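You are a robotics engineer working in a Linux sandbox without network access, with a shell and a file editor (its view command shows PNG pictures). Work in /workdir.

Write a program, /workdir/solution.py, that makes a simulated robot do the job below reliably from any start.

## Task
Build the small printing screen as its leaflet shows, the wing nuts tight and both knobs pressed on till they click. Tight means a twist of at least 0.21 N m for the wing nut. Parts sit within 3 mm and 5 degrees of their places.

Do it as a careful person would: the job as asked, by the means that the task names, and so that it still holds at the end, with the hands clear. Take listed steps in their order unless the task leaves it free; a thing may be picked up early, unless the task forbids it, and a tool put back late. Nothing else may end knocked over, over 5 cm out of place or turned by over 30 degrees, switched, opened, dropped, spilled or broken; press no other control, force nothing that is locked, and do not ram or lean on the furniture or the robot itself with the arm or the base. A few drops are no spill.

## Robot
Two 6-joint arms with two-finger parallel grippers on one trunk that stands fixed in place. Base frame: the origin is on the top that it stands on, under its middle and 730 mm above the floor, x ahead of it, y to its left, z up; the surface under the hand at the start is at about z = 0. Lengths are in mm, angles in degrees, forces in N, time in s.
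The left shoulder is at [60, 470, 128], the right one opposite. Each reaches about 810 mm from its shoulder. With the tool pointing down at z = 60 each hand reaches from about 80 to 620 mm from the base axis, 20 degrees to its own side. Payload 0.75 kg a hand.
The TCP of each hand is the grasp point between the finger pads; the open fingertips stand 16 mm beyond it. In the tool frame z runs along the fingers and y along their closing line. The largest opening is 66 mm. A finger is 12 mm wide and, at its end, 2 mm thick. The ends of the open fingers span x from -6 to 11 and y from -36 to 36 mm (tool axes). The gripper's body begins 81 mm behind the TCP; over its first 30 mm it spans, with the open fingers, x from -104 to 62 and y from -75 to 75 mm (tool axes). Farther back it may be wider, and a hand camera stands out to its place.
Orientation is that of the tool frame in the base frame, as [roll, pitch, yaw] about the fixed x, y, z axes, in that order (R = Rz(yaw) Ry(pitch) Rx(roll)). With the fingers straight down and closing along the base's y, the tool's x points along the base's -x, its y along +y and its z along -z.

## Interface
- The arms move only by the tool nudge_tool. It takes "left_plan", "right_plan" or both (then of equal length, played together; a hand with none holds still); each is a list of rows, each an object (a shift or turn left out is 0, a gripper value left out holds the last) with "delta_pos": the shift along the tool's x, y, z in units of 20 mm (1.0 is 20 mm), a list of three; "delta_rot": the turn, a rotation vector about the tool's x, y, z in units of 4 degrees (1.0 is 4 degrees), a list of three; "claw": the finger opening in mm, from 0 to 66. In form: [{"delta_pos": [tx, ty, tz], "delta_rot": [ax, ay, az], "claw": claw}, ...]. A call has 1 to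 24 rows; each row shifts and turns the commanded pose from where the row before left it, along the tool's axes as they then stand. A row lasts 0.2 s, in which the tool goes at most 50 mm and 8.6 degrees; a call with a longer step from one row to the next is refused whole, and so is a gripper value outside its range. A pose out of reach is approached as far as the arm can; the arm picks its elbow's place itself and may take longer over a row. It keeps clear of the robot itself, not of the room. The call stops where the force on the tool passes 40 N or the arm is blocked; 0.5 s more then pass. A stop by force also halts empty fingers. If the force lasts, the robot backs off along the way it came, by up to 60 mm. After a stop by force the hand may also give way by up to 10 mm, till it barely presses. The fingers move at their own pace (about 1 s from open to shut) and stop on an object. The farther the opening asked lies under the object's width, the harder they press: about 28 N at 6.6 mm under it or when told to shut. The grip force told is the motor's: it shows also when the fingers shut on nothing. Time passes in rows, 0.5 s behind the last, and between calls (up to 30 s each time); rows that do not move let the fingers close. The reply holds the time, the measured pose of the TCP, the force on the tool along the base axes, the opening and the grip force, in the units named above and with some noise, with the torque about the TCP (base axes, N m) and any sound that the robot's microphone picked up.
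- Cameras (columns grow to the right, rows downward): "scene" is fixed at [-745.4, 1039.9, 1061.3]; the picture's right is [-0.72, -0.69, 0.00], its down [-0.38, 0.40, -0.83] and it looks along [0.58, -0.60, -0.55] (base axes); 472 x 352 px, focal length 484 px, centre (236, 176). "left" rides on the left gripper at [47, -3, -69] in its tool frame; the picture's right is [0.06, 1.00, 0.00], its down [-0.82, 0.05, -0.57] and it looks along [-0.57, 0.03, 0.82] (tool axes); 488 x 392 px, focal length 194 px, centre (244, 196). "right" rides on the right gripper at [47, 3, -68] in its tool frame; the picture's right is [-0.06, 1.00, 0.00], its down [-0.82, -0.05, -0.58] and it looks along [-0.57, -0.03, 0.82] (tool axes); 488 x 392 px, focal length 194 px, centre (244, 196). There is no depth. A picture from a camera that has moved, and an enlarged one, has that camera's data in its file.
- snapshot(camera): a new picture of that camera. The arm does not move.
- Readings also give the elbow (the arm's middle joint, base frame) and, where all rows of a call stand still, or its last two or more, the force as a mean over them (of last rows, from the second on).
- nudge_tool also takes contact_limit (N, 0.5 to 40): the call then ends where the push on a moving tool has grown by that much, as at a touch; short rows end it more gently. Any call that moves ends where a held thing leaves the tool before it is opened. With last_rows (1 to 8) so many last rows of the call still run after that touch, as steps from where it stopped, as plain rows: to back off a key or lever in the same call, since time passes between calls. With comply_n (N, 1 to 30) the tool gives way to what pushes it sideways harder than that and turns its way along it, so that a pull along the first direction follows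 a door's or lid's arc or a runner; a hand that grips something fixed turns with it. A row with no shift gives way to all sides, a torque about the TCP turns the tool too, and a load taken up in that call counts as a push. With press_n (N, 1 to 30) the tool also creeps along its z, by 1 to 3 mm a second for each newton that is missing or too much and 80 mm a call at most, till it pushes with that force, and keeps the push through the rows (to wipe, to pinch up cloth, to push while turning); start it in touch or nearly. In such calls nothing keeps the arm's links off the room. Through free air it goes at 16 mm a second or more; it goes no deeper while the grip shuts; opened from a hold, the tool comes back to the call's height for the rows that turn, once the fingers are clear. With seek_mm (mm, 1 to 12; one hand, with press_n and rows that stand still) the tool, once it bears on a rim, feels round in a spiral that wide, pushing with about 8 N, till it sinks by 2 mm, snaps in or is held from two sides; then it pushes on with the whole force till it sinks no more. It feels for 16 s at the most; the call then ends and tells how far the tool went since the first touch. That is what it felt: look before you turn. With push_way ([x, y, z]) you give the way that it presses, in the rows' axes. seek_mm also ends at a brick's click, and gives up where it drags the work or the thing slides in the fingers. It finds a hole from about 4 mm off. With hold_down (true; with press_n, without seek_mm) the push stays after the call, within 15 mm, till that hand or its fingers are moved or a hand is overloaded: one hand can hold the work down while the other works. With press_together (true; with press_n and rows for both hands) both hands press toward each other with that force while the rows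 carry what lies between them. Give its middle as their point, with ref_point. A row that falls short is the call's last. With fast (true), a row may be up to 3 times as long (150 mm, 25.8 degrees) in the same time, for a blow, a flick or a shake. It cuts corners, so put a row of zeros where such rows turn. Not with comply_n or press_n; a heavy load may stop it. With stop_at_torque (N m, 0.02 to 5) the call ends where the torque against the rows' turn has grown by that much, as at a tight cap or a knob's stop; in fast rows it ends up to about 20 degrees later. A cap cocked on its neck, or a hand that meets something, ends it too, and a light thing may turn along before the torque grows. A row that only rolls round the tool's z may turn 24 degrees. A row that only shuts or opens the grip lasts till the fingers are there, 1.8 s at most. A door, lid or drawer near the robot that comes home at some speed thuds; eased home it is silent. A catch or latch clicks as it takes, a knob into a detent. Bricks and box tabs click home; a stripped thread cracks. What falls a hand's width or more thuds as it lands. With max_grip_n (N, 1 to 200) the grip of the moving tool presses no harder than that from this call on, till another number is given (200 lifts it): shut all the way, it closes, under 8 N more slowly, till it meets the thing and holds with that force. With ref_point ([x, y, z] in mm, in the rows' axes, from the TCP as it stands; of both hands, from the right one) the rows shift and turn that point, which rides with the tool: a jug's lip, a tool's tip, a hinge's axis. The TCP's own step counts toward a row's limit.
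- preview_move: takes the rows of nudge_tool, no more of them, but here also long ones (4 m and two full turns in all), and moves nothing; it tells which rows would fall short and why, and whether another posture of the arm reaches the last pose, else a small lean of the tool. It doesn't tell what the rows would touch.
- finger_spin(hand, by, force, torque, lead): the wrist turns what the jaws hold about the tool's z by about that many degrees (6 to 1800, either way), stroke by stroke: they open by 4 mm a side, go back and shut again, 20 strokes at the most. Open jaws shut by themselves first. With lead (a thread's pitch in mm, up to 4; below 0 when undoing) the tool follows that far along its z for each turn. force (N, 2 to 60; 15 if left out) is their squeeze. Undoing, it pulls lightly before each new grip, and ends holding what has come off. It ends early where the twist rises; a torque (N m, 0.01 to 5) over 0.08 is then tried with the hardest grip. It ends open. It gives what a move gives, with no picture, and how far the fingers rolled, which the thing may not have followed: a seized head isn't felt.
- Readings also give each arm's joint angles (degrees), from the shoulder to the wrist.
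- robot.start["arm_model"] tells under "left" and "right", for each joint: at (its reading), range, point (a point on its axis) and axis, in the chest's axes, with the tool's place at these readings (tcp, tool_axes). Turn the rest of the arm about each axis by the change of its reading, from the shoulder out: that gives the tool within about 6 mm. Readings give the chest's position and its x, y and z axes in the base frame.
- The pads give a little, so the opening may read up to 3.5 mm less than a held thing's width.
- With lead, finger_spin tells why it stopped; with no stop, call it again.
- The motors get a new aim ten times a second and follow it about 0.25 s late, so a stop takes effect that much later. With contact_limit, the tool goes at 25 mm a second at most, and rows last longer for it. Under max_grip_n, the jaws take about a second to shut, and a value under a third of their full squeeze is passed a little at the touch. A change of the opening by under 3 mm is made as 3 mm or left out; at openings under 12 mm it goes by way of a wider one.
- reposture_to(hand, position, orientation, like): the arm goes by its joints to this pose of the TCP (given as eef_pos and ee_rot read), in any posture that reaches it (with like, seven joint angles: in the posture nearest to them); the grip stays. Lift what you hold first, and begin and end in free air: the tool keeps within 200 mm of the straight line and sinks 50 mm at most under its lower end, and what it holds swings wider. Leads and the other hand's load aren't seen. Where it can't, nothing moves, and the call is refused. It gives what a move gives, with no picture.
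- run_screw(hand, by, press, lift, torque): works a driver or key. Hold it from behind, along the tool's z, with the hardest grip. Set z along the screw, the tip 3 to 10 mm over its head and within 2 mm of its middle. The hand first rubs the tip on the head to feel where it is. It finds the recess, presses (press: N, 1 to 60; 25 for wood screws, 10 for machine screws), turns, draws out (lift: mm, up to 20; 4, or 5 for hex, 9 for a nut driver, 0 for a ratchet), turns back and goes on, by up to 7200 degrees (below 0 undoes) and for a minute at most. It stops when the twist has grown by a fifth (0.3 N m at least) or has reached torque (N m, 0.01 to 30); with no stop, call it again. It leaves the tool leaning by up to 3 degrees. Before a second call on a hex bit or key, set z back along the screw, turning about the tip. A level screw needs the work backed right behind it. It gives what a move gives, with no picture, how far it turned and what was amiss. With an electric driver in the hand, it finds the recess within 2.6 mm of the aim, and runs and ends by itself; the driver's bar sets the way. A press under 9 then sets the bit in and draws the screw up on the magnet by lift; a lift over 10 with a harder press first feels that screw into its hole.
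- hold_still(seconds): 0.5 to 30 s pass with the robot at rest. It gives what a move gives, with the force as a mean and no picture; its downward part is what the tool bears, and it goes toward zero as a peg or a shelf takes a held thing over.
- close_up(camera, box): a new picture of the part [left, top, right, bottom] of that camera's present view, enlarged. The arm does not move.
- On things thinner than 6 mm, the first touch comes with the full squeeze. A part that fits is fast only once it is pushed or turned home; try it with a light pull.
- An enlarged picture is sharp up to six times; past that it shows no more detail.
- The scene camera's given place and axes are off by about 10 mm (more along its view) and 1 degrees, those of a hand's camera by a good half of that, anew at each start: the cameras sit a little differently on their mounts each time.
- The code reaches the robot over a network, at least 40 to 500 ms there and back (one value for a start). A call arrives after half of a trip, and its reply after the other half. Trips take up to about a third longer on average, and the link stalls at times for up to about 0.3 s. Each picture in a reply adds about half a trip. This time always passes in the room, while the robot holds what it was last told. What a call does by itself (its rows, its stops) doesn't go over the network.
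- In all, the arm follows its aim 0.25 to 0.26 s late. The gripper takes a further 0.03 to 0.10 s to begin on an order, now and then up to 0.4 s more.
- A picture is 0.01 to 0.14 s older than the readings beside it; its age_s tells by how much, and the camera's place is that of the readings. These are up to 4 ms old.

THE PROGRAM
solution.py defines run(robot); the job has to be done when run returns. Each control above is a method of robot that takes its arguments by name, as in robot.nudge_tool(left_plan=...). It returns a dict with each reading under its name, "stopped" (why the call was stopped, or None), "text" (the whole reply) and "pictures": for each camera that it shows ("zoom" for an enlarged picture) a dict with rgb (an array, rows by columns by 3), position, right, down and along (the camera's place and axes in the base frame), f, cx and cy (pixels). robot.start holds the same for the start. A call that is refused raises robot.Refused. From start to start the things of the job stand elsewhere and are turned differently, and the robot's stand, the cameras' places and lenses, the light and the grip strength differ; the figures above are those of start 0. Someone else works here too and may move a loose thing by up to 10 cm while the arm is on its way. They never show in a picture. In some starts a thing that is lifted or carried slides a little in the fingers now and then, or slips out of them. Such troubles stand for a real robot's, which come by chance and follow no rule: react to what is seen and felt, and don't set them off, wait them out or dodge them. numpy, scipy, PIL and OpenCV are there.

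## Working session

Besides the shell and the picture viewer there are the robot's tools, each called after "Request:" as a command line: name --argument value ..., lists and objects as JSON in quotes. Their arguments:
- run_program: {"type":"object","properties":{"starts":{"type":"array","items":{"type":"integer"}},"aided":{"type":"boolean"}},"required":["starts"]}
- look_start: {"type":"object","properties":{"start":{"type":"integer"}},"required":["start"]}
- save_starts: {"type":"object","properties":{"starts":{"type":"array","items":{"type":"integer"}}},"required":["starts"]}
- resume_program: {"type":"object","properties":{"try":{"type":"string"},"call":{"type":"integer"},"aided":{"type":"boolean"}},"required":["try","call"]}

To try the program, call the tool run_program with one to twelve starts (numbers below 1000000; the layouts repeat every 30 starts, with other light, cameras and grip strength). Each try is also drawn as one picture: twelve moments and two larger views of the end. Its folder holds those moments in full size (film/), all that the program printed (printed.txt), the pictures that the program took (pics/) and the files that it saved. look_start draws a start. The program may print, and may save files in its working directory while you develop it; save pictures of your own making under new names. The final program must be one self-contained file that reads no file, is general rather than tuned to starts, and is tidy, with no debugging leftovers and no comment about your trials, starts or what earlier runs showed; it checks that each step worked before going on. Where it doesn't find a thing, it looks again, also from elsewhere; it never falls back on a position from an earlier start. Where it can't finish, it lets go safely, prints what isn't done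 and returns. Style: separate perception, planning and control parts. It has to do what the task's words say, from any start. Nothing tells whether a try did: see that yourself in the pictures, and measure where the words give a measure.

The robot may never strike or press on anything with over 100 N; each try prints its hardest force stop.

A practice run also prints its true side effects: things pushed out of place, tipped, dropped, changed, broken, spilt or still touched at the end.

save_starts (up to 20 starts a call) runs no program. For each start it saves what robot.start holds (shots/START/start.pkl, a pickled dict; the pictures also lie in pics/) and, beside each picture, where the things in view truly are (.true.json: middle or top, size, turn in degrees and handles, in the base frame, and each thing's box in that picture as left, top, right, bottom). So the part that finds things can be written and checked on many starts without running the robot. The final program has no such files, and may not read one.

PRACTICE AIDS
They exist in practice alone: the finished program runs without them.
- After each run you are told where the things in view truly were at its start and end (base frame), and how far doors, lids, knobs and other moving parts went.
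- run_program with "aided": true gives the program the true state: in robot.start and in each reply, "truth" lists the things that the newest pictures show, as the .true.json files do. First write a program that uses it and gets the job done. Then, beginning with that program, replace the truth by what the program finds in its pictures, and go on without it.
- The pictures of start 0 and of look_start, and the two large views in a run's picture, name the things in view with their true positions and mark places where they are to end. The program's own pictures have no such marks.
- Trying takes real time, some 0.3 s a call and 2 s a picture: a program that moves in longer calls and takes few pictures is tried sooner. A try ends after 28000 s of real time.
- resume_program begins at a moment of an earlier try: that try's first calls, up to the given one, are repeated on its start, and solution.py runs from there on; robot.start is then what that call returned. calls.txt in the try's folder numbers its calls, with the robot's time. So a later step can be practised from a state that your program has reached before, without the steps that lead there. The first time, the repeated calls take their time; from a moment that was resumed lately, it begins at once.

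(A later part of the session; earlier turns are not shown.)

```bash
cd /workdir && cat dev/lib0.py dev/vis0.py dev/fitarm.py dev/mont.py dev/plot.py
```

```text
import numpy as np, time
from scipy.spatial.transform import Rotation as Rot
np.set_printoptions(precision=2, suppress=True, linewidth=200)
def R_of(rpy): return Rot.from_euler('xyz', rpy, degrees=True).as_matrix()
def rpy_of(R): return Rot.from_matrix(R).as_euler('xyz', degrees=True)
DOWN=R_of([180,0,180])
def Rz(a): return Rot.from_euler('z',a,degrees=True).as_matrix()
def Ry(a): return Rot.from_euler('y',a,degrees=True).as_matrix()
def Rx(a): return Rot.from_euler('x',a,degrees=True).as_matrix()
class Arm:
    def __init__(s, robot, side, st):
        s.robot=robot; s.side=side; s.st=st
        s.cp=s.p.copy(); s.cR=s.R.copy()
    @property
    def p(s): return np.array(s.st[s.side+'_eef_pos'])
    @property
    def R(s): return R_of(s.st[s.side+'_ee_rot'])
    def rows(s,p,R,step=30,astep=8,claw=None,frm=None):
        p0,R0=(s.cp,s.cR) if frm is None else frm
        rv=Rot.from_matrix(R0.T@R).as_rotvec(degrees=True)
        n=max(1,int(np.ceil(max(np.linalg.norm(p-p0)/step,np.linalg.norm(rv)/astep))))
        rows=[];Rc=R0.copy();dR=Rot.from_rotvec(rv/n,degrees=True).as_matrix()
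        for i in range(n):
            r={'delta_pos':list(map(float,Rc.T@((p-p0)/n)/20)),'delta_rot':list(map(float,rv/n/4))}
            if claw is not None: r['claw']=claw
            rows.append(r);Rc=Rc@dR
        return rows
    def send(s,rows,**kw):
        for i in range(0,len(rows),24):
            r=s.robot.nudge_tool(**{s.side+'_plan':rows[i:i+24]},**kw)
            s.st.update(r)
            if r['stopped']: print('STOP',r['stopped']); break
        return r
    def go(s,p,R,step=30,astep=8,claw=None,**kw):
        p=np.array(p,float)
        r=s.send(s.rows(p,R,step,astep,claw),**kw); s.cp=p; s.cR=R
        return r
    def show(s,tag=''):
        k=s.side
        print(tag,k,'t',s.st['clock'],'cmd',s.cp,'err',s.p-s.cp,'rerr',Rot.from_matrix(s.R@s.cR.T).as_rotvec(degrees=True),'F',s.st[k+'_contact_force'],'M',s.st[k+'_moment'],'gap',s.st[k+'_finger_gap'],s.st[k+'_finger_force'],'q',s.st[k+'_joint angles'])
def proj(c,P):
    d=np.asarray(P,float)-c['position']; z=d@c['along']
    return np.array([c['cx']+c['f']*(d@c['right'])/z,c['cy']+c['f']*(d@c['down'])/z])
def look(robot,A,P,half,full=False):
    c=robot.snapshot(camera=A.side)['pictures'][A.side]
    u,v=proj(c,P); h=half*392/488
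    u=min(max(u,half),488-half); v=min(max(v,h),392-h)
    return robot.close_up(camera=A.side,box=[u-half,v-h,u+half,v+h])
UP=np.hypot(300,59.55); OFF=np.degrees(np.arctan2(59.55,300)); FORE=300.; HAND=199.8; SZ=128.
def shoulder(side): return np.array([60,470. if side=='left' else -470.,SZ])
TOOL0=np.diag([1.,1,1])
def fk(side,q,frames=False):
    R1=Rz(q[0]); S=shoulder(side)
    E=S+R1@Ry(q[1]+OFF)@[0,0,UP]
    R3=R1@Ry(q[1]+q[2]); W=E+R3@[0,0,FORE]
    R4=R3@Rz(q[3]); R5=R4@Ry(q[4]); R6=R5@Rz(q[5])
    p=W+R6@[0,0,HAND]
    if frames: return p,R6,[S,S,E,W,W,W],[np.array([0,0,1.]),R1[:,1],R1[:,1],R3[:,2],R4[:,1],R5[:,2]]
    return p,R6
def ik(side,p,R):
    W=p-R[:,2]*HAND-shoulder(side)
    q1=np.degrees(np.arctan2(W[1],W[0])); r=np.hypot(W[0],W[1]); d=np.linalg.norm(W)
    c=(d*d-UP*UP-FORE*FORE)/(2*UP*FORE)
    if abs(c)>1: return None
    e=np.degrees(np.arccos(c))
    a=np.degrees(np.arctan2(r,W[2]))-np.degrees(np.arctan2(FORE*np.sin(np.radians(e)),UP+FORE*np.cos(np.radians(e))))
    q2=a-OFF; q3=e+OFF
    M=(Rz(q1)@Ry(q2+q3)).T@R
    q4,q5,q6=Rot.from_matrix(M).as_euler('ZYZ',degrees=True)
    return np.array([q1,q2,q3,q4,q5,q6])
def qread(side,st):
    q=np.array(st[side+'_joint angles'])[[0,1,3,4,5,6]]
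    return q*([-1,1,1,-1,1,-1] if side=='left' else 1)
LO=np.array([-170,-100,25,-170,10,-170.]); HI=np.array([170,66,172,170,122,170.])
def ok(side,p,R):
    q=ik(side,p,R)
    return q is not None and np.all(q>LO) and np.all(q<HI)
def goq(A,q1,step=40,astep=8,**kw):
    q0=ik(A.side,A.cp,A.cR); n=1
    while True:
        P=[fk(A.side,q0+(q1-q0)*t) for t in np.linspace(0,1,n+1)]
        if all(np.linalg.norm(P[i+1][0]-P[i][0])<=step and Rot.from_matrix(P[i][1].T@P[i+1][1]).magnitude()<=np.radians(astep) for i in range(n)): break
        n+=1
    rows=[]
    for i in range(n): rows+=A.rows(*P[i+1],step=99,astep=99,frm=P[i])
    r=A.send(rows,**kw); A.cp,A.cR=P[-1]
    if r['stopped']: A.cp,A.cR=A.p,A.R
    return r
def jac(side,q):
    p,R,O,A=fk(side,q,True)
    return np.array([np.r_[np.cross(a,p-o)*np.pi/180,a] for o,a in zip(O,A)]).T
def qmeas(side,st):
    q=qread(side,st); p,R=fk(side,q)
    e=np.r_[np.array(st[side+'_eef_pos'])-p,Rot.from_matrix(R_of(st[side+'_ee_rot'])@R.T).as_rotvec(degrees=True)]
    W=1/np.array([.08,.08,.08,.04,.04,.04]); J=jac(side,q)*W[:,None]
    return q+np.linalg.solve(J.T@J+np.eye(6)/.04**2,J.T@(W*e))
def grav(side,q):
    p,R,O,A=fk(side,q,True)
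    pts=[(O[1]*.3+O[2]*.7,.8,1),((O[2]+O[3])/2,.85,2),(O[3]+R[:,2]*85,.8,5)]
    return np.array([sum(np.cross(c-O[j],[0,0,-9.81*m])@A[j] for c,m,l in pts if l>=j)/1000 for j in range(6)])
import numpy as np, cv2, pickle
from scipy.ndimage import map_coordinates
from lib0 import *
def T_of(R,p):
    T=np.eye(4);T[:3,:3]=R;T[:3,3]=p;return T
def camT(c):
    R=np.c_[c['right'],c['down'],c['along']]; U,_,V=np.linalg.svd(R); return T_of(U@V,c['position'])
def prj(c,Tco,X):
    Y=X@Tco[:3,:3].T+Tco[:3,3]
    return np.c_[c['cx']+c['f']*Y[:,0]/Y[:,2],c['cy']+c['f']*Y[:,1]/Y[:,2]],Y
def poly_samples(P,z,step,margin=1.0):
    X=[];T=[]
    for a,b in zip(P,np.roll(P,-1,0)):
        L=np.linalg.norm(b-a);n=max(1,int((L-2*margin)/step))
        for t in (np.arange(n)+.5)/n*(L-2*margin)+margin:
            X.append([*(a+(b-a)*t/L),z]);T.append([*((b-a)/L),0])
    return np.array(X),np.array(T)
def rect(a,b): return np.array([[a,b],[-a,b],[-a,-b],[a,-b]],float)
def blueness(rgb):
    f=rgb.astype(np.float32); return (f[...,2]-f[...,0])/(f[...,2]+f[...,0]+10)
def samp(img,uv): return map_coordinates(img,[uv[...,1]-.5,uv[...,0]-.5],order=1,mode='nearest')
def fit(c,chan,bad,Tco,X,Tn,ranges=(25,15,8,4,2.5,2.5),thr=0.05):
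    N=np.cross(Tn,[0,0,1.])
    for rg in ranges:
        uv,Y=prj(c,Tco,X); u2,_=prj(c,Tco,X+Tn*.1); u3,_=prj(c,Tco,X+N*.1)
        t=u2-uv;t/=np.linalg.norm(t,axis=1)[:,None]; n=np.c_[t[:,1],-t[:,0]]; n*=np.sign(((u3-uv)*n).sum(1))[:,None]
        s=np.arange(-rg-1,rg+1.01,.5)
        P=uv[:,None]+n[:,None]*s[None,:,None]
        pr=samp(chan,P); g=pr[:,:-4]-pr[:,4:]; sm=s[2:-2]
        k=np.clip(g.argmax(1),1,g.shape[1]-2);i=np.arange(len(k))
        a,b,d=g[i,k-1],g[i,k],g[i,k+1]; off=sm[k]+.5*np.clip(.5*(a-d)/(a-2*b+d-1e-9),-1,1)
        e=uv+n*off[:,None]
        good=(b>thr)&(Y[:,2]>20)&(e[:,0]>3)&(e[:,0]<485)&(e[:,1]>3)&(e[:,1]<389)&(samp(bad,e)<.01)
        if good.sum()<20: return Tco,None,None
        for it in range(4):
            uv,Y=prj(c,Tco,X); r=((e-uv)*n).sum(1)
            g3=c['f']*np.c_[n[:,0]/Y[:,2],n[:,1]/Y[:,2],-(n[:,0]*Y[:,0]+n[:,1]*Y[:,1])/Y[:,2]**2]
            J=np.c_[np.cross(Y,g3),g3]; w=good/(1+(r/(rg/4))**2)
            H=J.T@(J*w[:,None]); dx=np.linalg.solve(H+np.diag([30,30,30,1e-4,1e-4,1e-4]),J.T@(w*r))
            Tco=T_of(Rot.from_rotvec(dx[:3]).as_matrix(),dx[3:])@Tco
    return Tco,(good,r,e,n),H
def fingers(rgb):
    d=(cv2.GaussianBlur(rgb,(0,0),1).max(2)<85).astype(np.uint8)
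    return cv2.dilate(d,np.ones((7,7),np.uint8)).astype(np.float32)
def rectify(c,Tco,z,ext=(150,120),k=3):
    xs=np.arange(-ext[0]*k,ext[0]*k)/k+.5/k; ys=np.arange(-ext[1]*k,ext[1]*k)/k+.5/k
    G=np.stack(np.meshgrid(xs,ys),-1).reshape(-1,2); uv,_=prj(c,Tco,np.c_[G,np.full(len(G),z)])
    m=(uv-.5).reshape(len(ys),len(xs),2).astype(np.float32)
    return cv2.remap(c['rgb'],m[...,0],m[...,1],cv2.INTER_CUBIC),m
LEAF=[[(3.1,-42.8),(30.4,-37.5),(43.8,-17.7),(19.2,-21.6)],[(3.1,-19.7),(25.9,-14.8),(37.3,5.1),(16.3,1.3)],[(3.1,3.1),(21.6,8.2),(30.8,28.0),(13.5,24.3)],[(3.1,26.0),(16.7,31.0),(23.9,50.85),(10.45,47.2)]]
LEAVES=[np.array(l) for l in LEAF]+[np.array(l)[::-1]*[-1,1] for l in LEAF]
import sys
sys.path.insert(0,'dev')
from vis0 import *
from scipy.optimize import least_squares
out=pickle.load(open('dev/fits.pkl','rb'))
def se3(x): return T_of(Rot.from_rotvec(x[:3],degrees=True).as_matrix(),x[3:6])
def grav(side,q):
    p,R,O,A=fk(side,q,True)
    pts=[(O[1]*.3+O[2]*.7,.8,1),((O[2]+O[3])/2,.85,2),(O[3]+R[:,2]*85,.8,5)]
    return np.array([sum(np.cross(c-O[j],[0,0,-9.81*m])@A[j] for c,m,l in pts if l>=j)/1000 for j in range(6)])
groups=dict(off=(6,3.),grav=(6,1.),cam=(6,np.r_[1,1,1,6,6,6.]),base=(6,np.r_[.3,.3,1,2,2,.5]),gain=(6,.02),link=(3,2.),tool=(6,np.r_[3,3,3,5,5,5.]),sin=(12,1.))
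def model(side,q,g,Tm,P):
    qq=q+P['off']+P['grav']*g+P['gain']*(q-[0,20,80,0,80,0])+P['sin'][:6]*np.sin(np.radians(q))+P['sin'][6:]*np.cos(np.radians(q))
    p,R,O,A=fk(side,qq,True)
    p=p+P['link'][0]*(O[2]-O[1])/305+P['link'][1]*(O[3]-O[2])/300
    S=T_of(np.eye(3),shoulder(side)*[1,1,0])
    return S@se3(P['base'])@np.linalg.inv(S)@T_of(R,p)@Tm@se3(P['cam'])
def run(s,side,use,verbose=True):
    D=[r for r in out[s] if r['side']==side and r['fr']>.97 and r['tag'] in('rand','base') and np.sqrt(np.trace(r['C'][:3,:3]))*.3<np.radians(.25)]
    for r in D:
        st=r['st'];Tr=T_of(R_of(st[side+'_ee_rot']),st[side+'_eef_pos'])
        q=ik(side,Tr[:3,3],Tr[:3,:3]); r['q']=q if q is not None and q[2]>30 else qread(side,st)
        r['g']=grav(side,r['q']); r['Tm']=np.linalg.inv(Tr)@r['Tcam']
    Tm=np.mean([r['Tm'] for r in D],0)
    def unp(x):
        P={k:np.zeros(n) for k,(n,_) in groups.items()};i=3
        for k in use: n,sg=groups[k];P[k]=x[i:i+n]*sg;i+=n
        return P
    def res(x,raw=False):
        P=unp(x);E=[]
        for r in D:
            Tw=r['Tw']@se3([0,0,x[0]*.3,x[1]*.3,x[2]*.3,0])
            T=np.linalg.inv(model(side,r['q'],r['g'],Tm,P))@Tw
            d=np.linalg.inv(r['Tcp'])@T
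            E.append(np.r_[Rot.from_matrix(d[:3,:3]).as_rotvec(degrees=True),d[:3,3]])
        E=np.array(E)
        return E if raw else np.r_[(E/[.1,.1,.1,.3,.3,.3]).ravel(),x]
    x=least_squares(res,np.zeros(3+sum(groups[k][0] for k in use)),loss='soft_l1').x
    E=res(x,True);P=unp(x)
    print(s,side,len(D),'+'.join(use),'rms',np.sqrt((E**2).mean(0)))
    if verbose: print('     ',{k:np.round(P[k],3 if k=='gain' else 2).tolist() for k in use})
if __name__=='__main__':
  for s in (0,1):
    for side in ('right','left'):
        run(s,side,['off','cam'],False); run(s,side,['off','cam','grav']); run(s,side,['off','cam','grav','base'],False); run(s,side,['off','cam','grav','gain'],False); run(s,side,['off','cam','grav','gain','base','link','sin'],False)
import sys
from PIL import Image, ImageDraw
def mont(files,out,cols=2,scale=1.0,rot=False,label=True):
    ims=[Image.open(f).convert('RGB') for f in files]
    if rot: ims=[i.rotate(180) for i in ims]
    ims=[i.resize((int(i.width*scale),int(i.height*scale)),Image.LANCZOS) for i in ims]
    w=max(i.width for i in ims)+4;h=max(i.height for i in ims)+4
    rows=(len(ims)+cols-1)//cols
    W=Image.new('RGB',(w*cols,h*rows))
    for k,i in enumerate(ims):
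        if label: ImageDraw.Draw(i).text((3,3),files[k].split('/')[-1][:-4],fill=(255,255,0))
        W.paste(i,((k%cols)*w,(k//cols)*h))
    W.save(out)
if __name__=='__main__':
    out=sys.argv[1];cols=int(sys.argv[2]);sc=float(sys.argv[3])
    mont(sys.argv[4:],out,cols,abs(sc),rot=sc<0)
import numpy as np, cv2
COL=[(200,0,0),(0,140,0),(0,0,220),(0,140,200),(160,0,160),(90,90,90)]
def plot(panels,out,w=1300,h=150):
    """panels: list of (title,[series...]) ; series = y or (x,y)"""
    img=np.full((h*len(panels),w,3),255,np.uint8)
    for k,(t,ss) in enumerate(panels):
        ss=[(np.arange(len(s)),np.asarray(s,float)) if not isinstance(s,tuple) else (np.asarray(s[0],float),np.asarray(s[1],float)) for s in ss]
        x0=min(np.nanmin(s[0]) for s in ss);x1=max(np.nanmax(s[0]) for s in ss)
        y0=min(np.nanmin(s[1]) for s in ss);y1=max(np.nanmax(s[1]) for s in ss)+1e-9
        X=lambda x:60+(x-x0)/(x1-x0+1e-9)*(w-70); Y=lambda y:k*h+h-8-(y-y0)/(y1-y0)*(h-20)
        if y0<0<y1: cv2.line(img,(60,int(Y(0))),(w,int(Y(0))),(200,200,200),1)
        for j,(x,y) in enumerate(ss):
            ok=np.isfinite(y); pts=np.c_[X(x[ok]),Y(y[ok])].astype(np.int32)
            if np.all(np.diff(x)>=0): cv2.polylines(img,[pts],False,COL[j%6],1,cv2.LINE_AA)
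            for p in pts: cv2.circle(img,tuple(map(int,p)),2,COL[j%6],-1)
        cv2.putText(img,f'{y1:.2f}',(0,k*h+16),0,.42,(0,0,0));cv2.putText(img,f'{y0:.2f}',(0,k*h+h-6),0,.42,(0,0,0))
        cv2.putText(img,t+f'  x:{x0:.1f}..{x1:.1f}',(70,k*h+12),0,.45,(0,0,0)); cv2.line(img,(0,k*h+h-1),(w,k*h+h-1),(0,0,0))
    cv2.imwrite(out,img)
```

View /workdir/start0/pics/000_scene.png

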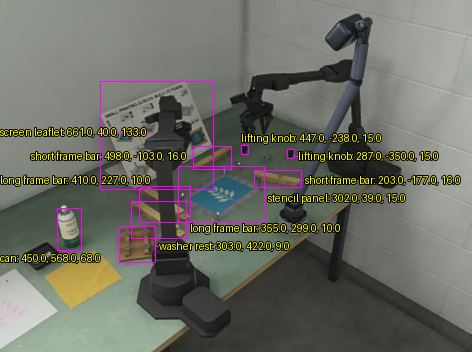

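```bash
cd /workdir && ls runs/007_start0/pics runs/005_start0/pics; python3 dev/mont.py pics/m.png 4 0.75 runs/007_start0/pics/*zoom.png; python3 -c "
import json;print(json.dumps(json.load(open('shots/0/pics/000_scene.true.json')))[:3000])"; ls shots/0/pics
```

```text
runs/005_start0/pics:
000_left.json
000_left.png
000_right.json
000_right.png
000_scene.json
000_scene.png
003_zoom.json
003_zoom.png
004_zoom.json
004_zoom.png
005_zoom.json
005_zoom.png
006_zoom.json
006_zoom.png
007_zoom.json
007_zoom.png
010_right.json
010_right.png
011_zoom.json
011_zoom.png
013_right.json
013_right.png
014_zoom.json
014_zoom.png
016_left.json
016_left.png
019_left.json
019_left.png
021_left.json
021_left.png
022_zoom.json
022_zoom.png

runs/007_start0/pics:
000_left.json
000_left.png
000_right.json
000_right.png
000_scene.json
000_scene.png
003_right.json
003_right.png
004_zoom.json
004_zoom.png
009_right.json
009_right.png
010_zoom.json
010_zoom.png
014_right.json
014_right.png
015_zoom.json
015_zoom.png
018_right.json
018_right.png
019_zoom.json
019_zoom.png
023_right.json
023_right.png
024_zoom.json
024_zoom.png
026_right.json
026_right.png
027_zoom.json
027_zoom.png
031_left.json
031_left.png
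032_zoom.json
032_zoom.png
035_left.json
035_left.png
036_zoom.json
036_zoom.png
039_left.json
039_left.png
040_zoom.json
040_zoom.png
{"time_s": 0.0, "things": [{"name": "stencil panel", "centre": [302.0, 39.0, 15.0], "size": [260.0, 200.0, 30.0], "yaw": -86.0, "tilt": 0, "foot_top_z": [0.0, 30.0], "box": [178, 166, 264, 222]}, {"name": "long frame bar", "centre": [410.0, 227.0, 10.0], "size": [260.0, 28.0, 20.0], "yaw": 0.0, "tilt": 0, "foot_top_z": [0.0, 20.0], "box": [139, 186, 190, 222]}, {"name": "short frame bar", "centre": [203.0, -177.0, 16.0], "size": [200.0, 28.0, 32.0], "yaw": 25.0, "tilt": 0, "foot_top_z": [0.0, 32.0], "box": [254, 170, 301, 187]}, {"name": "long frame bar", "centre": [355.0, 299.0, 10.0], "size": [260.0, 28.0, 20.0], "yaw": 2.0, "tilt": 0, "foot_top_z": [0.0, 20.0], "box": [131, 201, 186, 238]}, {"name": "short frame bar", "centre": [498.0, -103.0, 16.0], "size": [200.0, 28.0, 32.0], "yaw": 93.0, "tilt": 0, "foot_top_z": [0.0, 32.0], "box": [193, 146, 231, 169]}, {"name": "washer", "centre": [257.0, 419.0, 18.0], "size": [22.0, 22.0, 2.0], "yaw": -126.0, "tilt": 0, "foot_top_z": [17.0, 20.0]}, {"name": "washer", "centre": [349.0, 426.0, 18.0], "size": [22.0, 22.0, 2.0], "yaw": -126.0, "tilt": 0, "foot_top_z": [17.0, 20.0]}, {"name": "washer", "centre": [314.0, 378.0, 18.0], "size": [22.0, 22.0, 2.0], "yaw": -126.0, "tilt": 0, "foot_top_z": [17.0, 20.0]}, {"name": "lifting knob", "centre": [287.0, -350.0, 15.0], "size": [28.0, 28.0, 30.0], "yaw": 67.0, "tilt": 0, "foot_top_z": [0.0, 30.0], "box": [287, 149, 294, 158]}, {"name": "lifting knob", "centre": [447.0, -238.0, 15.0], "size": [28.0, 28.0, 30.0], "yaw": -149.0, "tilt": 0, "foot_top_z": [0.0, 30.0], "box": [241, 145, 248, 154]}, {"name": "wing nut", "centre": [398.0, -145.0, 7.0], "size":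 [33.0, 14.0, 18.0], "yaw": 154.0, "tilt": 90, "foot_top_z": [0.0, 14.0]}, {"name": "wing nut", "centre": [415.0, -447.0, 7.0], "size": [33.0, 14.0, 18.0], "yaw": 91.0, "tilt": 90, "foot_top_z": [0.0, 14.0]}, {"name": "wing nut", "centre": [341.0, -263.0, 7.0], "size": [33.0, 14.0, 18.0], "yaw": -162.0, "tilt": 90, "foot_top_z": [0.0, 14.0]}, {"name": "washer rest", "centre": [303.0, 422.0, 9.0], "size": [110.0, 150.0, 17.0], "yaw": -126.0, "tilt": 0, "foot_top_z": [0.0, 17.0], "box": [119, 226, 155, 262]}, {"name": "screen leaflet", "centre": [661.0, 40.0, 133.0], "size": [420.0, 193.0, 265.0], "yaw": -88.0, "tilt": 0, "foot_top_z": [0.0, 265.0], "box": [100, 81, 213, 189]}, {"name": "can", "centre": [450.0, 568.0, 68.0], "size": [51.0, 51.0, 135.0], "yaw": -90.0, "tilt": 0, "foot_top_z": [0.0, 135.0], "box": [57, 208, 81, 250]}]}
000_left.json
000_left.png
000_left.true.json
000_right.json
000_right.png
000_right.true.json
000_scene.json
000_scene.png
000_scene.true.json
```

View /workdir/pics/m.png

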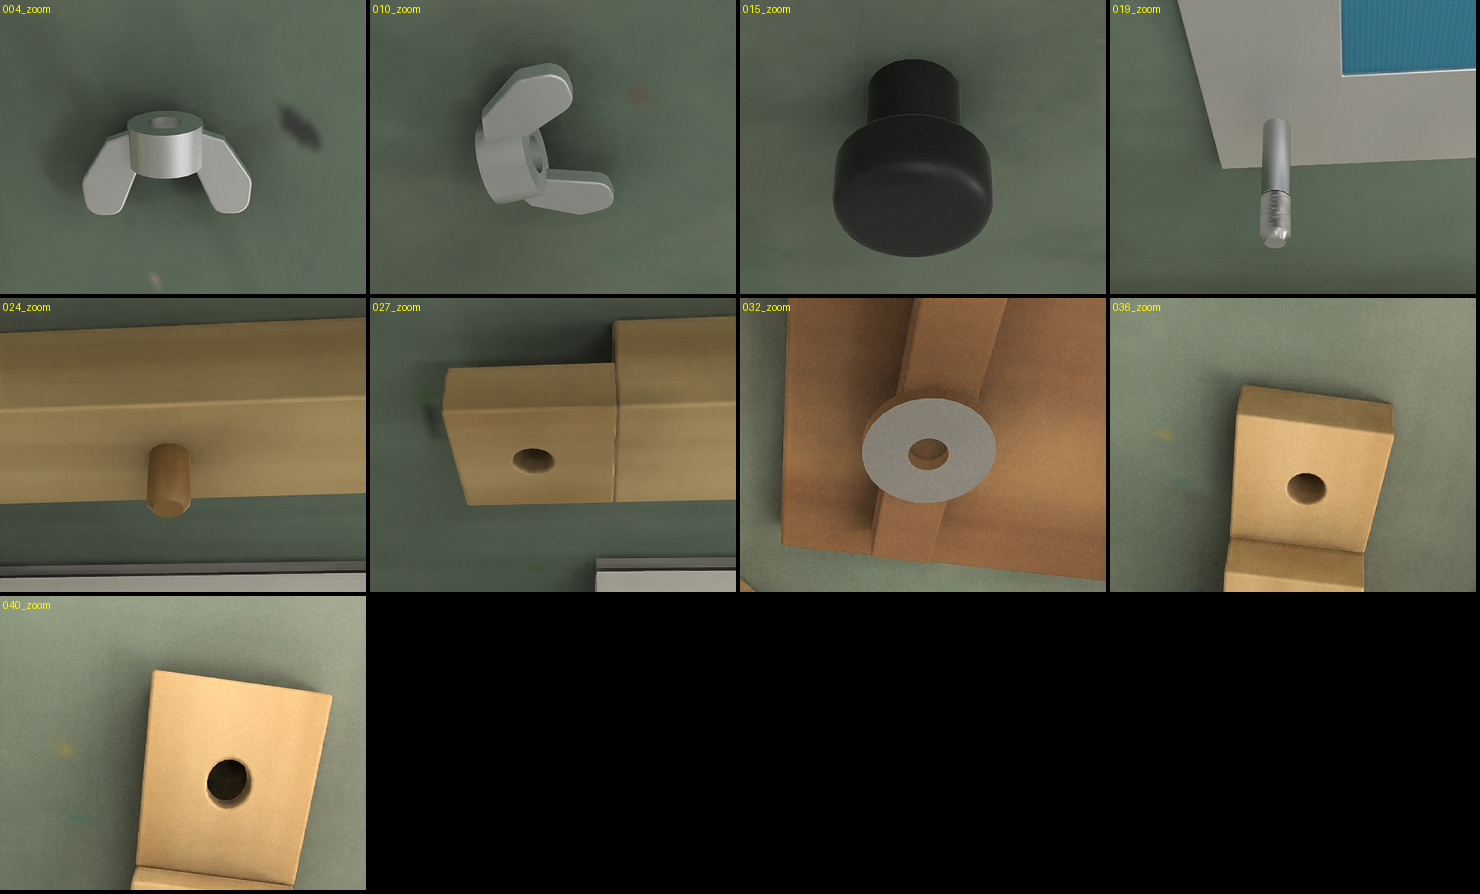

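```bash
cd /workdir && cat > dev/build.py <<'EOF'
import sys,glob
parts=sorted(glob.glob('/workdir/src/*.py'))
extra=[a for a in sys.argv[1:] if a.endswith('.py')]
txt='\n\n'.join(open(p).read().rstrip('\n')+'\n' for p in parts)
open('/workdir/dev/sol.py','w').write(txt)
for e in extra: txt+='\n\n'+open(e).read()
if 'lib' not in sys.argv: open('/workdir/solution.py','w').write(txt)
EOF
cat > dev/t_fing.py <<'EOF'
import pickle
def run(robot):
    out=[]
    for side in ('left','right'):
        for claw in (66,30,14,0):
            r=robot.nudge_tool(**{side+'_plan':[dict(claw=claw)]+[{}]*5})
            a=robot.snapshot(camera=side)['pictures'][side]
            h=90 if claw>40 else 50
            b=robot.close_up(camera=side,box=[244-h,185-h*392/488,244+h,185+h*392/488])['pictures']['zoom']
            out.append((side,claw,{k:v for k,v in r.items() if k!='pictures'},a,b))
            print(side,claw,r[side+'_finger_gap'],r[side+'_finger_force'],r['clock'])
    print(r['text']); print(list(r))
    pickle.dump(out,open('log.pkl','wb'))
EOF
python3 dev/build.py dev/t_fing.py
```

```text
(no output)
```

Request:
run_program --starts '[0,1,2,3]'

```text
start 0: the program ran to its end; ended at 18 s after 24 calls; force stops 0; side effects: none; picture: runs/014_start0/film.png
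truly, at the start (base frame, mm): stencil panel middle [302.0, 39.0, 15.0], turned -86.0 degrees; long frame bar middle [410.0, 227.0, 10.0], turned 0.0 degrees; short frame bar middle [203.0, -177.0, 16.0], turned 25.0 degrees; long frame bar middle [355.0, 299.0, 10.0], turned 2.0 degrees; short frame bar middle [498.0, -103.0, 16.0], turned 93.0 degrees; washer middle [257.0, 419.0, 18.0], turned -126.0 degrees; washer middle [349.0, 426.0, 18.0], turned -126.0 degrees; washer middle [314.0, 378.0, 18.0], turned -126.0 degrees; lifting knob middle [287.0, -350.0, 15.0], turned 67.0 degrees; lifting knob middle [447.0, -238.0, 15.0], turned -149.0 degrees; wing nut middle [398.0, -145.0, 7.0], turned 154.0 degrees; wing nut middle [415.0, -447.0, 7.0], turned 91.0 degrees; wing nut middle [341.0, -263.0, 7.0], turned -162.0 degrees; washer rest middle [303.0, 422.0, 9.0], turned -126.0 degrees; screen leaflet middle [661.0, 40.0, 133.0], turned -88.0 degrees; can middle [450.0, 568.0, 68.0], turned -90.0 degrees
truly, at the end (base frame, mm): stencil panel middle [302.0, 39.0, 15.0], turned -86.0 degrees; long frame bar middle [410.0, 227.0, 10.0], turned 0.0 degrees; short frame bar middle [203.0, -177.0, 16.0], turned 25.0 degrees; long frame bar middle [355.0, 299.0, 10.0], turned 2.0 degrees; short frame bar middle [498.0, -103.0, 16.0], turned 93.0 degrees; washer middle [257.0, 419.0, 18.0], turned -126.0 degrees; washer middle [349.0, 426.0, 18.0], turned -126.0 degrees; washer middle [314.0, 378.0, 18.0], turned -126.0 degrees; lifting knob middle [287.0, -350.0, 15.0], turned 67.0 degrees; lifting knob middle [447.0, -238.0, 15.0], turned -149.0 degrees; wing nut middle [398.0, -145.0, 7.0], turned 154.0 degrees; wing nut middle [415.0, -447.0, 7.0],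 turned 91.0 degrees; wing nut middle [341.0, -263.0, 7.0], turned -162.0 degrees; washer rest middle [303.0, 422.0, 9.0], turned -126.0 degrees; screen leaflet middle [661.0, 40.0, 133.0], turned -88.0 degrees; can middle [450.0, 568.0, 68.0], turned -90.0 degrees
left 66 66.0 0.0 1.8
left 30 30.0 0.0 4.4
left 14 13.9 0.1 6.6
left 0 0.0 22.4 8.9
right 66 66.0 0.0 10.9
right 30 30.0 0.1 13.4
right 14 13.9 0.0 15.6
right 0 0.0 22.2 17.8
clock: 17.8
left_eef_pos: [368.2, 196.5, 206.3]
left_ee_rot: [179.5, -0.6, 179.8]
left_contact_force: [-1.6, 0.4, 0.2]
left_mean force: [-0.91, 0.55, -0.55]
left_moment: [-0.05, -0.05, 0.01]
left_finger_gap: 0.0
left_finger_force: 21.8
left_joint angles: [41.6, 10.9, 0.0, 80.2, 0.1, 89.8, 41.3]
left_elbow: [146.1, 394.0, 411.0]
right_eef_pos: [266.9, -109.9, 206.0]
right_ee_rot: [-179.4, -0.3, -179.7]
right_contact_force: [-0.5, -0.7, 0.0]
right_mean force: [-0.36, -0.45, -0.25]
right_moment: [-0.05, -0.08, -0.04]
right_finger_gap: 0.0
right_finger_force: 22.2
right_joint angles: [60.1, 11.4, 0.0, 79.5, 0.0, 89.8, 59.8]
right_elbow: [119.0, -368.0, 410.0]
right joints allow a turn about the tool's z of: [110.0, -230.0]
chest position: [-0.1, 0.0, 127.9]
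chest axes: [[1.0, 0.0, 0.0], [0.0, 1.0, 0.0], [0.0, 0.0, 1.0]]
['stopped', 'text', 'clock', 'left_eef_pos', 'left_ee_rot', 'left_contact_force', 'left_mean force', 'left_moment', 'left_finger_gap', 'left_finger_force', 'left_joint angles', 'left_elbow', 'right_eef_pos', 'right_ee_rot', 'right_contact_force', 'right_mean force', 'right_moment', 'right_finger_gap', 'right_finger_force', 'right_joint angles', 'right_elbow', "right joints allow a turn about the tool's z of", 'chest position', 'chest axes', 'pictures']

start 1: the program ran to its end; ended at 21 s after 24 calls; force stops 0; side effects: none; picture: runs/014_start1/film.png
truly, at the start (base frame, mm): stencil panel middle [253.0, -48.0, 15.0], turned -18.0 degrees; long frame bar middle [388.0, 299.0, 10.0], turned 169.0 degrees; short frame bar middle [202.0, -291.0, 16.0], turned 180.0 degrees; long frame bar middle [407.0, 186.0, 10.0], turned 172.0 degrees; short frame bar middle [468.0, 25.0, 16.0], turned -98.0 degrees; washer middle [399.0, 446.0, 18.0], turned -78.0 degrees; washer middle [411.0, 387.0, 18.0], turned -78.0 degrees; washer middle [467.0, 460.0, 18.0], turned -78.0 degrees; washer middle [480.0, 401.0, 18.0], turned -78.0 degrees; lifting knob middle [461.0, -185.0, 15.0], turned 7.0 degrees; lifting knob middle [563.0, -261.0, 15.0], turned -51.0 degrees; wing nut middle [347.0, -389.0, 7.0], turned 57.0 degrees; wing nut middle [383.0, -460.0, 7.0], turned 63.0 degrees; wing nut middle [299.0, -220.0, 7.0], turned -147.0 degrees; wing nut middle [434.0, -265.0, 7.0], turned -170.0 degrees; screen leaflet middle [667.0, 31.0, 133.0], turned -94.0 degrees
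truly, at the end (base frame, mm): stencil panel middle [253.0, -48.0, 15.0], turned -18.0 degrees; long frame bar middle [388.0, 299.0, 10.0], turned 169.0 degrees; short frame bar middle [202.0, -291.0, 16.0], turned 180.0 degrees; long frame bar middle [407.0, 186.0, 10.0], turned 172.0 degrees; short frame bar middle [468.0, 25.0, 16.0], turned -98.0 degrees; washer middle [399.0, 446.0, 18.0], turned -78.0 degrees; washer middle [411.0, 387.0, 18.0], turned -78.0 degrees; washer middle [467.0, 460.0, 18.0], turned -78.0 degrees; washer middle [480.0, 401.0, 18.0], turned -78.0 degrees; lifting knob middle [461.0, -185.0, 15.0], turned 7.0 degrees; lifting knob middle [563.0, -261.0, 15.0], turned -51.0 degrees; wing nut middle [347.0, -389.0, 7.0], turned 57.0 degrees; wing nut middle [383.0, -460.0, 7.0], turned 63.0 degrees; wing nut middle [299.0, -220.0, 7.0], turned -147.0 degrees; wing nut middle [434.0, -265.0, 7.0], turned -170.0 degrees; screen leaflet middle [667.0, 31.0, 133.0], turned -94.0 degrees
left 66 65.9 0.1 1.9
left 30 30.0 0.0 4.8
left 14 14.0 0.1 7.5
left 0 0.0 21.1 10.1
right 66 65.9 0.0 12.5
right 30 30.0 0.1 15.3
right 14 14.0 0.0 17.9
right 0 0.0 20.8 20.6
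clock: 20.6
left_eef_pos: [337.0, 102.8, 206.0]
left_ee_rot: [179.2, -0.6, 179.7]
left_contact_force: [-1.4, 1.7, -1.0]
left_mean force: [-2.03, 2.6, -1.52]
left_moment: [-0.09, 0.01, 0.03]
left_finger_gap: 0.0
left_finger_force: 21.2
left_joint angles: [53.0, 21.3, 0.0, 65.0, 0.0, 94.8, 52.6]
left_elbow: [159.0, 338.9, 386.1]
right_eef_pos: [307.1, -171.9, 255.9]
right_ee_rot: [-179.5, -0.6, -179.7]
right_contact_force: [-1.5, -1.5, -1.5]
right_mean force: [-1.0, -1.48, -1.25]
right_moment: [0.11, -0.06, 0.01]
right_finger_gap: 0.0
right_finger_force: 20.8
right_joint angles: [50.3, 6.3, 0.0, 76.8, 0.2, 97.8, 49.9]
right_elbow: [119.0, -399.0, 420.1]
right joints allow a turn about the tool's z of: [120.0, -220.0]
chest position: [0.1, 0.1, 128.2]
chest axes: [[1.0, 0.0, 0.0], [0.0, 1.0, 0.0], [0.0, 0.0, 1.0]]
['stopped', 'text', 'clock', 'left_eef_pos', 'left_ee_rot', 'left_contact_force', 'left_mean force', 'left_moment', 'left_finger_gap', 'left_finger_force', 'left_joint angles', 'left_elbow', 'right_eef_pos', 'right_ee_rot', 'right_contact_force', 'right_mean force', 'right_moment', 'right_finger_gap', 'right_finger_force', 'right_joint angles', 'right_elbow', "right joints allow a turn about the tool's z of", 'chest position', 'chest axes', 'pictures']

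start 2: the program ran to its end; ended at 23 s after 24 calls; force stops 0; side effects: none; picture: runs/014_start2/film.png
truly, at the start (base frame, mm): stencil panel middle [264.0, 31.0, 15.0], turned -180.0 degrees; long frame bar middle [398.0, 215.0, 10.0], turned -5.0 degrees; short frame bar middle [340.0, -186.0, 16.0], turned 11.0 degrees; long frame bar middle [410.0, 284.0, 10.0], turned 2.0 degrees; short frame bar middle [212.0, -263.0, 16.0], turned 3.0 degrees; washer middle [332.0, 446.0, 18.0], turned -95.0 degrees; washer middle [327.0, 386.0, 18.0], turned -95.0 degrees; washer middle [402.0, 440.0, 18.0], turned -95.0 degrees; washer middle [396.0, 380.0, 18.0], turned -95.0 degrees; lifting knob middle [247.0, -379.0, 15.0], turned -110.0 degrees; lifting knob middle [352.0, -273.0, 15.0], turned -95.0 degrees; wing nut middle [444.0, -80.0, 7.0], turned 176.0 degrees; wing nut middle [578.0, -270.0, 7.0], turned 162.0 degrees; wing nut middle [418.0, -475.0, 7.0], turned -128.0 degrees; wing nut middle [310.0, -398.0, 7.0], turned -99.0 degrees; washer rest middle [364.0, 413.0, 9.0], turned -95.0 degrees
truly, at the end (base frame, mm): stencil panel middle [264.0, 31.0, 15.0], turned -180.0 degrees; long frame bar middle [398.0, 215.0, 10.0], turned -5.0 degrees; short frame bar middle [340.0, -186.0, 16.0], turned 11.0 degrees; long frame bar middle [410.0, 284.0, 10.0], turned 2.0 degrees; short frame bar middle [212.0, -263.0, 16.0], turned 3.0 degrees; washer middle [332.0, 446.0, 18.0], turned -95.0 degrees; washer middle [327.0, 386.0, 18.0], turned -95.0 degrees; washer middle [402.0, 440.0, 18.0], turned -95.0 degrees; washer middle [396.0, 380.0, 18.0], turned -95.0 degrees; lifting knob middle [247.0, -379.0, 15.0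], turned -110.0 degrees; lifting knob middle [352.0, -273.0, 15.0], turned -95.0 degrees; wing nut middle [444.0, -80.0, 7.0], turned 176.0 degrees; wing nut middle [578.0, -270.0, 7.0], turned 162.0 degrees; wing nut middle [418.0, -475.0, 7.0], turned -128.0 degrees; wing nut middle [310.0, -398.0, 7.0], turned -99.0 degrees; washer rest middle [364.0, 413.0, 9.0], turned -95.0 degrees
left 66 66.0 0.2 1.8
left 30 30.0 0.0 4.9
left 14 14.0 0.1 7.7
left 0 0.0 20.7 10.4
right 66 66.0 0.0 13.1
right 30 30.0 0.1 16.1
right 14 14.0 0.1 19.1
right 0 0.0 19.9 21.9
clock: 21.9
left_eef_pos: [321.8, 144.5, 250.4]
left_ee_rot: [179.3, -0.5, 179.8]
left_contact_force: [-0.4, 0.5, 0.2]
left_mean force: [-0.23, 0.64, -0.73]
left_moment: [-0.03, -0.01, -0.01]
left_finger_gap: 0.0
left_finger_force: 20.9
left_joint angles: [51.2, 12.7, 0.0, 69.2, 0.0, 99.0, 50.9]
left_elbow: [137.9, 373.0, 407.8]
right_eef_pos: [324.2, -137.9, 226.4]
right_ee_rot: [-179.3, -0.7, -179.7]
right_contact_force: [0.2, 1.1, 0.8]
right_mean force: [0.73, 0.98, 1.13]
right_moment: [-0.1, 0.0, -0.01]
right_finger_gap: 0.0
right_finger_force: 19.9
right_joint angles: [51.4, 13.6, 0.0, 72.4, 0.2, 94.9, 51.1]
right_elbow: [140.1, -369.2, 406.0]
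right joints allow a turn about the tool's z of: [120.0, -220.0]
chest position: [0.1, -0.1, 127.8]
chest axes: [[1.0, 0.0, 0.0], [0.0, 1.0, 0.0], [0.0, 0.0, 1.0]]
['stopped', 'text', 'clock', 'left_eef_pos', 'left_ee_rot', 'left_contact_force', 'left_mean force', 'left_moment', 'left_finger_gap', 'left_finger_force', 'left_joint angles', 'left_elbow', 'right_eef_pos', 'right_ee_rot', 'right_contact_force', 'right_mean force', 'right_moment', 'right_finger_gap', 'right_finger_force', 'right_joint angles', 'right_elbow', "right joints allow a turn about the tool's z of", 'chest position', 'chest axes', 'pictures']

start 3: the program ran to its end; ended at 17 s after 24 calls; force stops 0; side effects: none; picture: runs/014_start3/film.png
truly, at the start (base frame, mm): stencil panel middle [267.0, 51.0, 15.0], turned 6.0 degrees; long frame bar middle [390.0, 232.0, 10.0], turned -3.0 degrees; short frame bar middle [469.0, 38.0, 16.0], turned -85.0 degrees; long frame bar middle [378.0, 302.0, 10.0], turned 171.0 degrees; short frame bar middle [361.0, -487.0, 16.0], turned 151.0 degrees; washer middle [394.0, 457.0, 18.0], turned -85.0 degrees; washer middle [398.0, 398.0, 18.0], turned -85.0 degrees; washer middle [463.0, 463.0, 18.0], turned -85.0 degrees; washer middle [468.0, 403.0, 18.0], turned -85.0 degrees; lifting knob middle [266.0, -354.0, 15.0], turned -50.0 degrees; lifting knob middle [204.0, -122.0, 15.0], turned 140.0 degrees; wing nut middle [339.0, -205.0, 7.0], turned -34.0 degrees; wing nut middle [206.0, -298.0, 7.0], turned 162.0 degrees; wing nut middle [462.0, -241.0, 7.0], turned 111.0 degrees; wing nut middle [327.0, -277.0, 7.0], turned 152.0 degrees; washer rest middle [431.0, 430.0, 9.0], turned -85.0 degrees
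truly, at the end (base frame, mm): stencil panel middle [267.0, 51.0, 15.0], turned 6.0 degrees; long frame bar middle [390.0, 232.0, 10.0], turned -3.0 degrees; short frame bar middle [469.0, 38.0, 16.0], turned -85.0 degrees; long frame bar middle [378.0, 302.0, 10.0], turned 171.0 degrees; short frame bar middle [361.0, -487.0, 16.0], turned 151.0 degrees; washer middle [394.0, 457.0, 18.0], turned -85.0 degrees; washer middle [398.0, 398.0, 18.0], turned -85.0 degrees; washer middle [463.0, 463.0, 18.0], turned -85.0 degrees; washer middle [468.0, 403.0, 18.0], turned -85.0 degrees; lifting knob middle [266.0, -354.0, 15.0], turned -50.0 degrees; lifting knob middle [204.0, -122.0, 15.0], turned 140.0 degrees; wing nut middle [339.0, -205.0, 7.0], turned -34.0 degrees; wing nut middle [206.0, -298.0, 7.0], turned 162.0 degrees; wing nut middle [462.0, -241.0, 7.0], turned 111.0 degrees; wing nut middle [327.0, -277.0, 7.0], turned 152.0 degrees; washer rest middle [431.0, 430.0, 9.0], turned -85.0 degrees
left 66 66.0 0.2 1.8
left 30 30.0 0.0 4.1
left 14 14.0 0.0 6.3
left 0 0.0 21.3 8.4
right 66 66.0 0.1 10.4
right 30 30.0 0.0 12.7
right 14 14.0 0.0 15.0
right 0 0.0 20.6 17.2
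clock: 17.2
left_eef_pos: [358.7, 214.0, 207.0]
left_ee_rot: [179.5, -0.5, 179.7]
left_contact_force: [-0.2, 1.4, -0.1]
left_mean force: [0.0, 0.3, -0.31]
left_moment: [-0.09, 0.02, -0.01]
left_finger_gap: 0.0
left_finger_force: 21.0
left_joint angles: [40.6, 7.1, 0.0, 85.1, 0.0, 88.5, 40.3]
left_elbow: [133.1, 406.9, 417.9]
right_eef_pos: [263.7, -116.5, 287.7]
right_ee_rot: [-179.2, -0.4, -179.7]
right_contact_force: [-1.8, -2.8, -2.6]
right_mean force: [-1.26, -2.52, -1.94]
right_moment: [0.05, -0.06, 0.0]
right_finger_gap: 0.0
right_finger_force: 20.6
right_joint angles: [60.0, 12.2, 0.0, 62.6, 0.0, 106.1, 59.7]
right_elbow: [121.0, -364.9, 409.1]
right joints allow a turn about the tool's z of: [110.0, -230.0]
chest position: [0.1, 0.2, 128.0]
chest axes: [[1.0, 0.0, 0.0], [0.0, 1.0, 0.0], [0.0, 0.0, 1.0]]
['stopped', 'text', 'clock', 'left_eef_pos', 'left_ee_rot', 'left_contact_force', 'left_mean force', 'left_moment', 'left_finger_gap', 'left_finger_force', 'left_joint angles', 'left_elbow', 'right_eef_pos', 'right_ee_rot', 'right_contact_force', 'right_mean force', 'right_moment', 'right_finger_gap', 'right_finger_force', 'right_joint angles', 'right_elbow', "right joints allow a turn about the tool's z of", 'chest position', 'chest axes', 'pictures']
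```

```bash
cd /workdir && python3 dev/mont.py pics/m.png 4 0.8 runs/014_start0/pics/0{02,05,08,11}_left.png runs/014_start0/pics/0{03,06,09,12}_zoom.png runs/014_start1/pics/0{15,18,21,24}_zoom.png
```

```text
Traceback (most recent call last):
  File "/workdir/dev/mont.py", line 16, in <module>
    mont(sys.argv[4:],out,cols,abs(sc),rot=sc<0)
    ~~~~^^^^^^^^^^^^^^^^^^^^^^^^^^^^^^^^^^^^^^^^
  File "/workdir/dev/mont.py", line 4, in mont
    ims=[Image.open(f).convert('RGB') for f in files]
         ~~~~~~~~~~^^^
FileNotFoundError: [Errno 2] No such file or directory: 'runs/014_start0/pics/008_left.png'
```

View /workdir/pics/m.png

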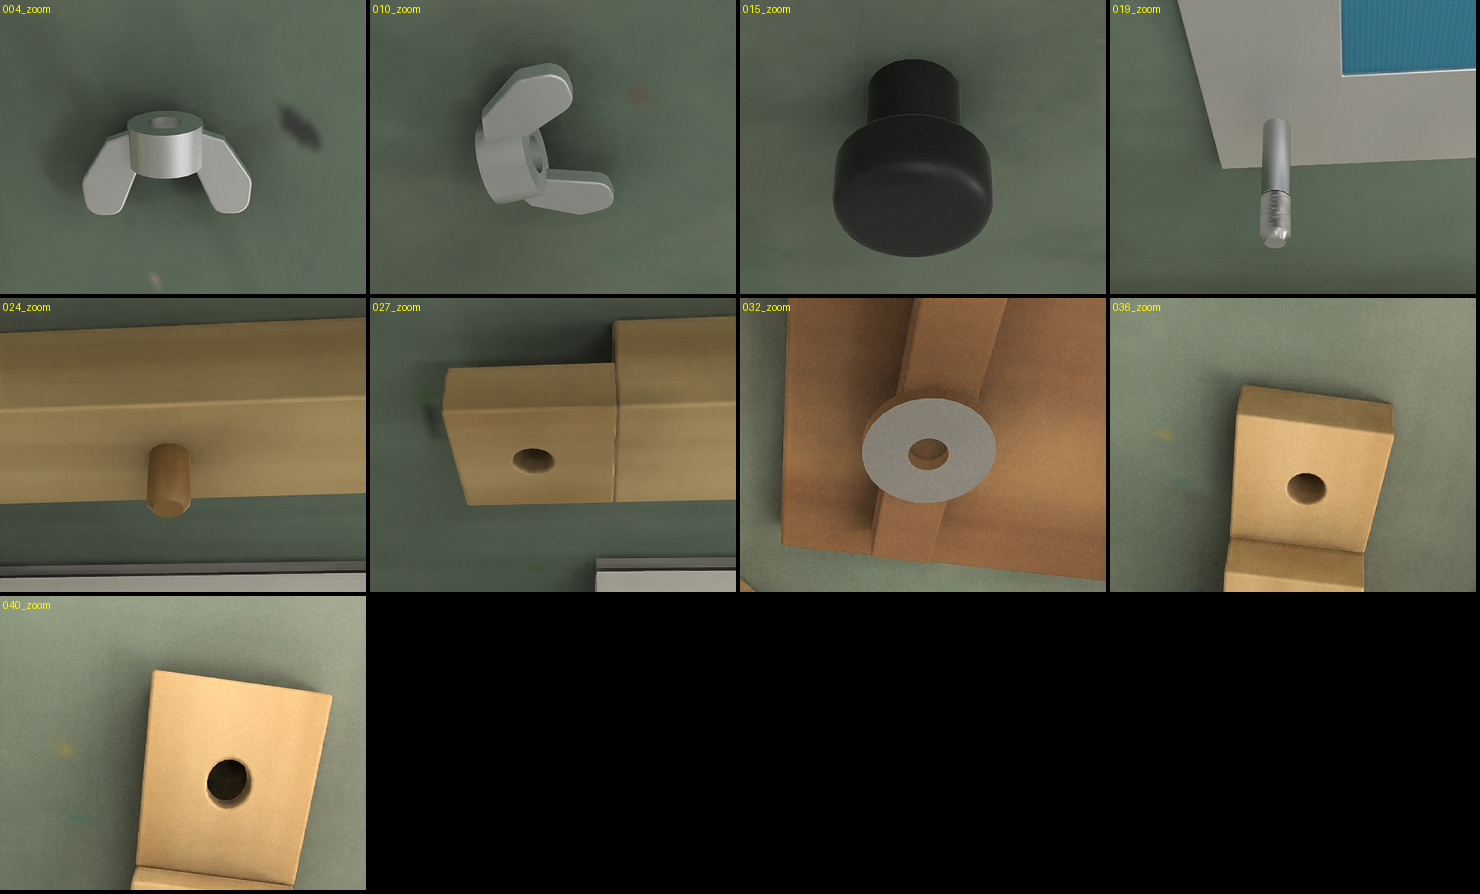

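```bash
cd /workdir && python3 - <<'EOF'
import pickle,numpy as np,cv2
rows=[]
for s,sl in ((0,slice(0,4)),(1,slice(4,8))):
    L=pickle.load(open(f'runs/014_start{s}/log.pkl','rb'))[sl]
    if s==0: rows.append(np.hstack([l[3]['rgb'] for l in L]))
    rows.append(np.hstack([cv2.resize(l[4]['rgb'],(488,392)) for l in L]))
    print([(l[4]['rgb'].shape,l[4]['f'],l[4]['cx'],l[4]['cy']) for l in L], list(L[0][3]))
im=np.vstack(rows); im=(255*(im/255.)**.7).astype(np.uint8)
cv2.imwrite('pics/m.png',cv2.resize(im[...,::-1],None,fx=.8,fy=.8,interpolation=cv2.INTER_AREA))
EOF
```

```text
[((392, 488, 3), 525.5, 244.0, 225.8), ((392, 488, 3), 945.2, 244.0, 249.6), ((392, 488, 3), 945.2, 244.0, 249.6), ((392, 488, 3), 945.2, 244.0, 249.6)] ['position', 'right', 'down', 'along', 'f', 'cx', 'cy', 'age_s', 'rgb']
[((392, 488, 3), 525.5, 244.0, 225.8), ((392, 488, 3), 945.2, 244.0, 249.6), ((392, 488, 3), 945.2, 244.0, 249.6), ((392, 488, 3), 945.2, 244.0, 249.6)] ['position', 'right', 'down', 'along', 'f', 'cx', 'cy', 'age_s', 'rgb']
```

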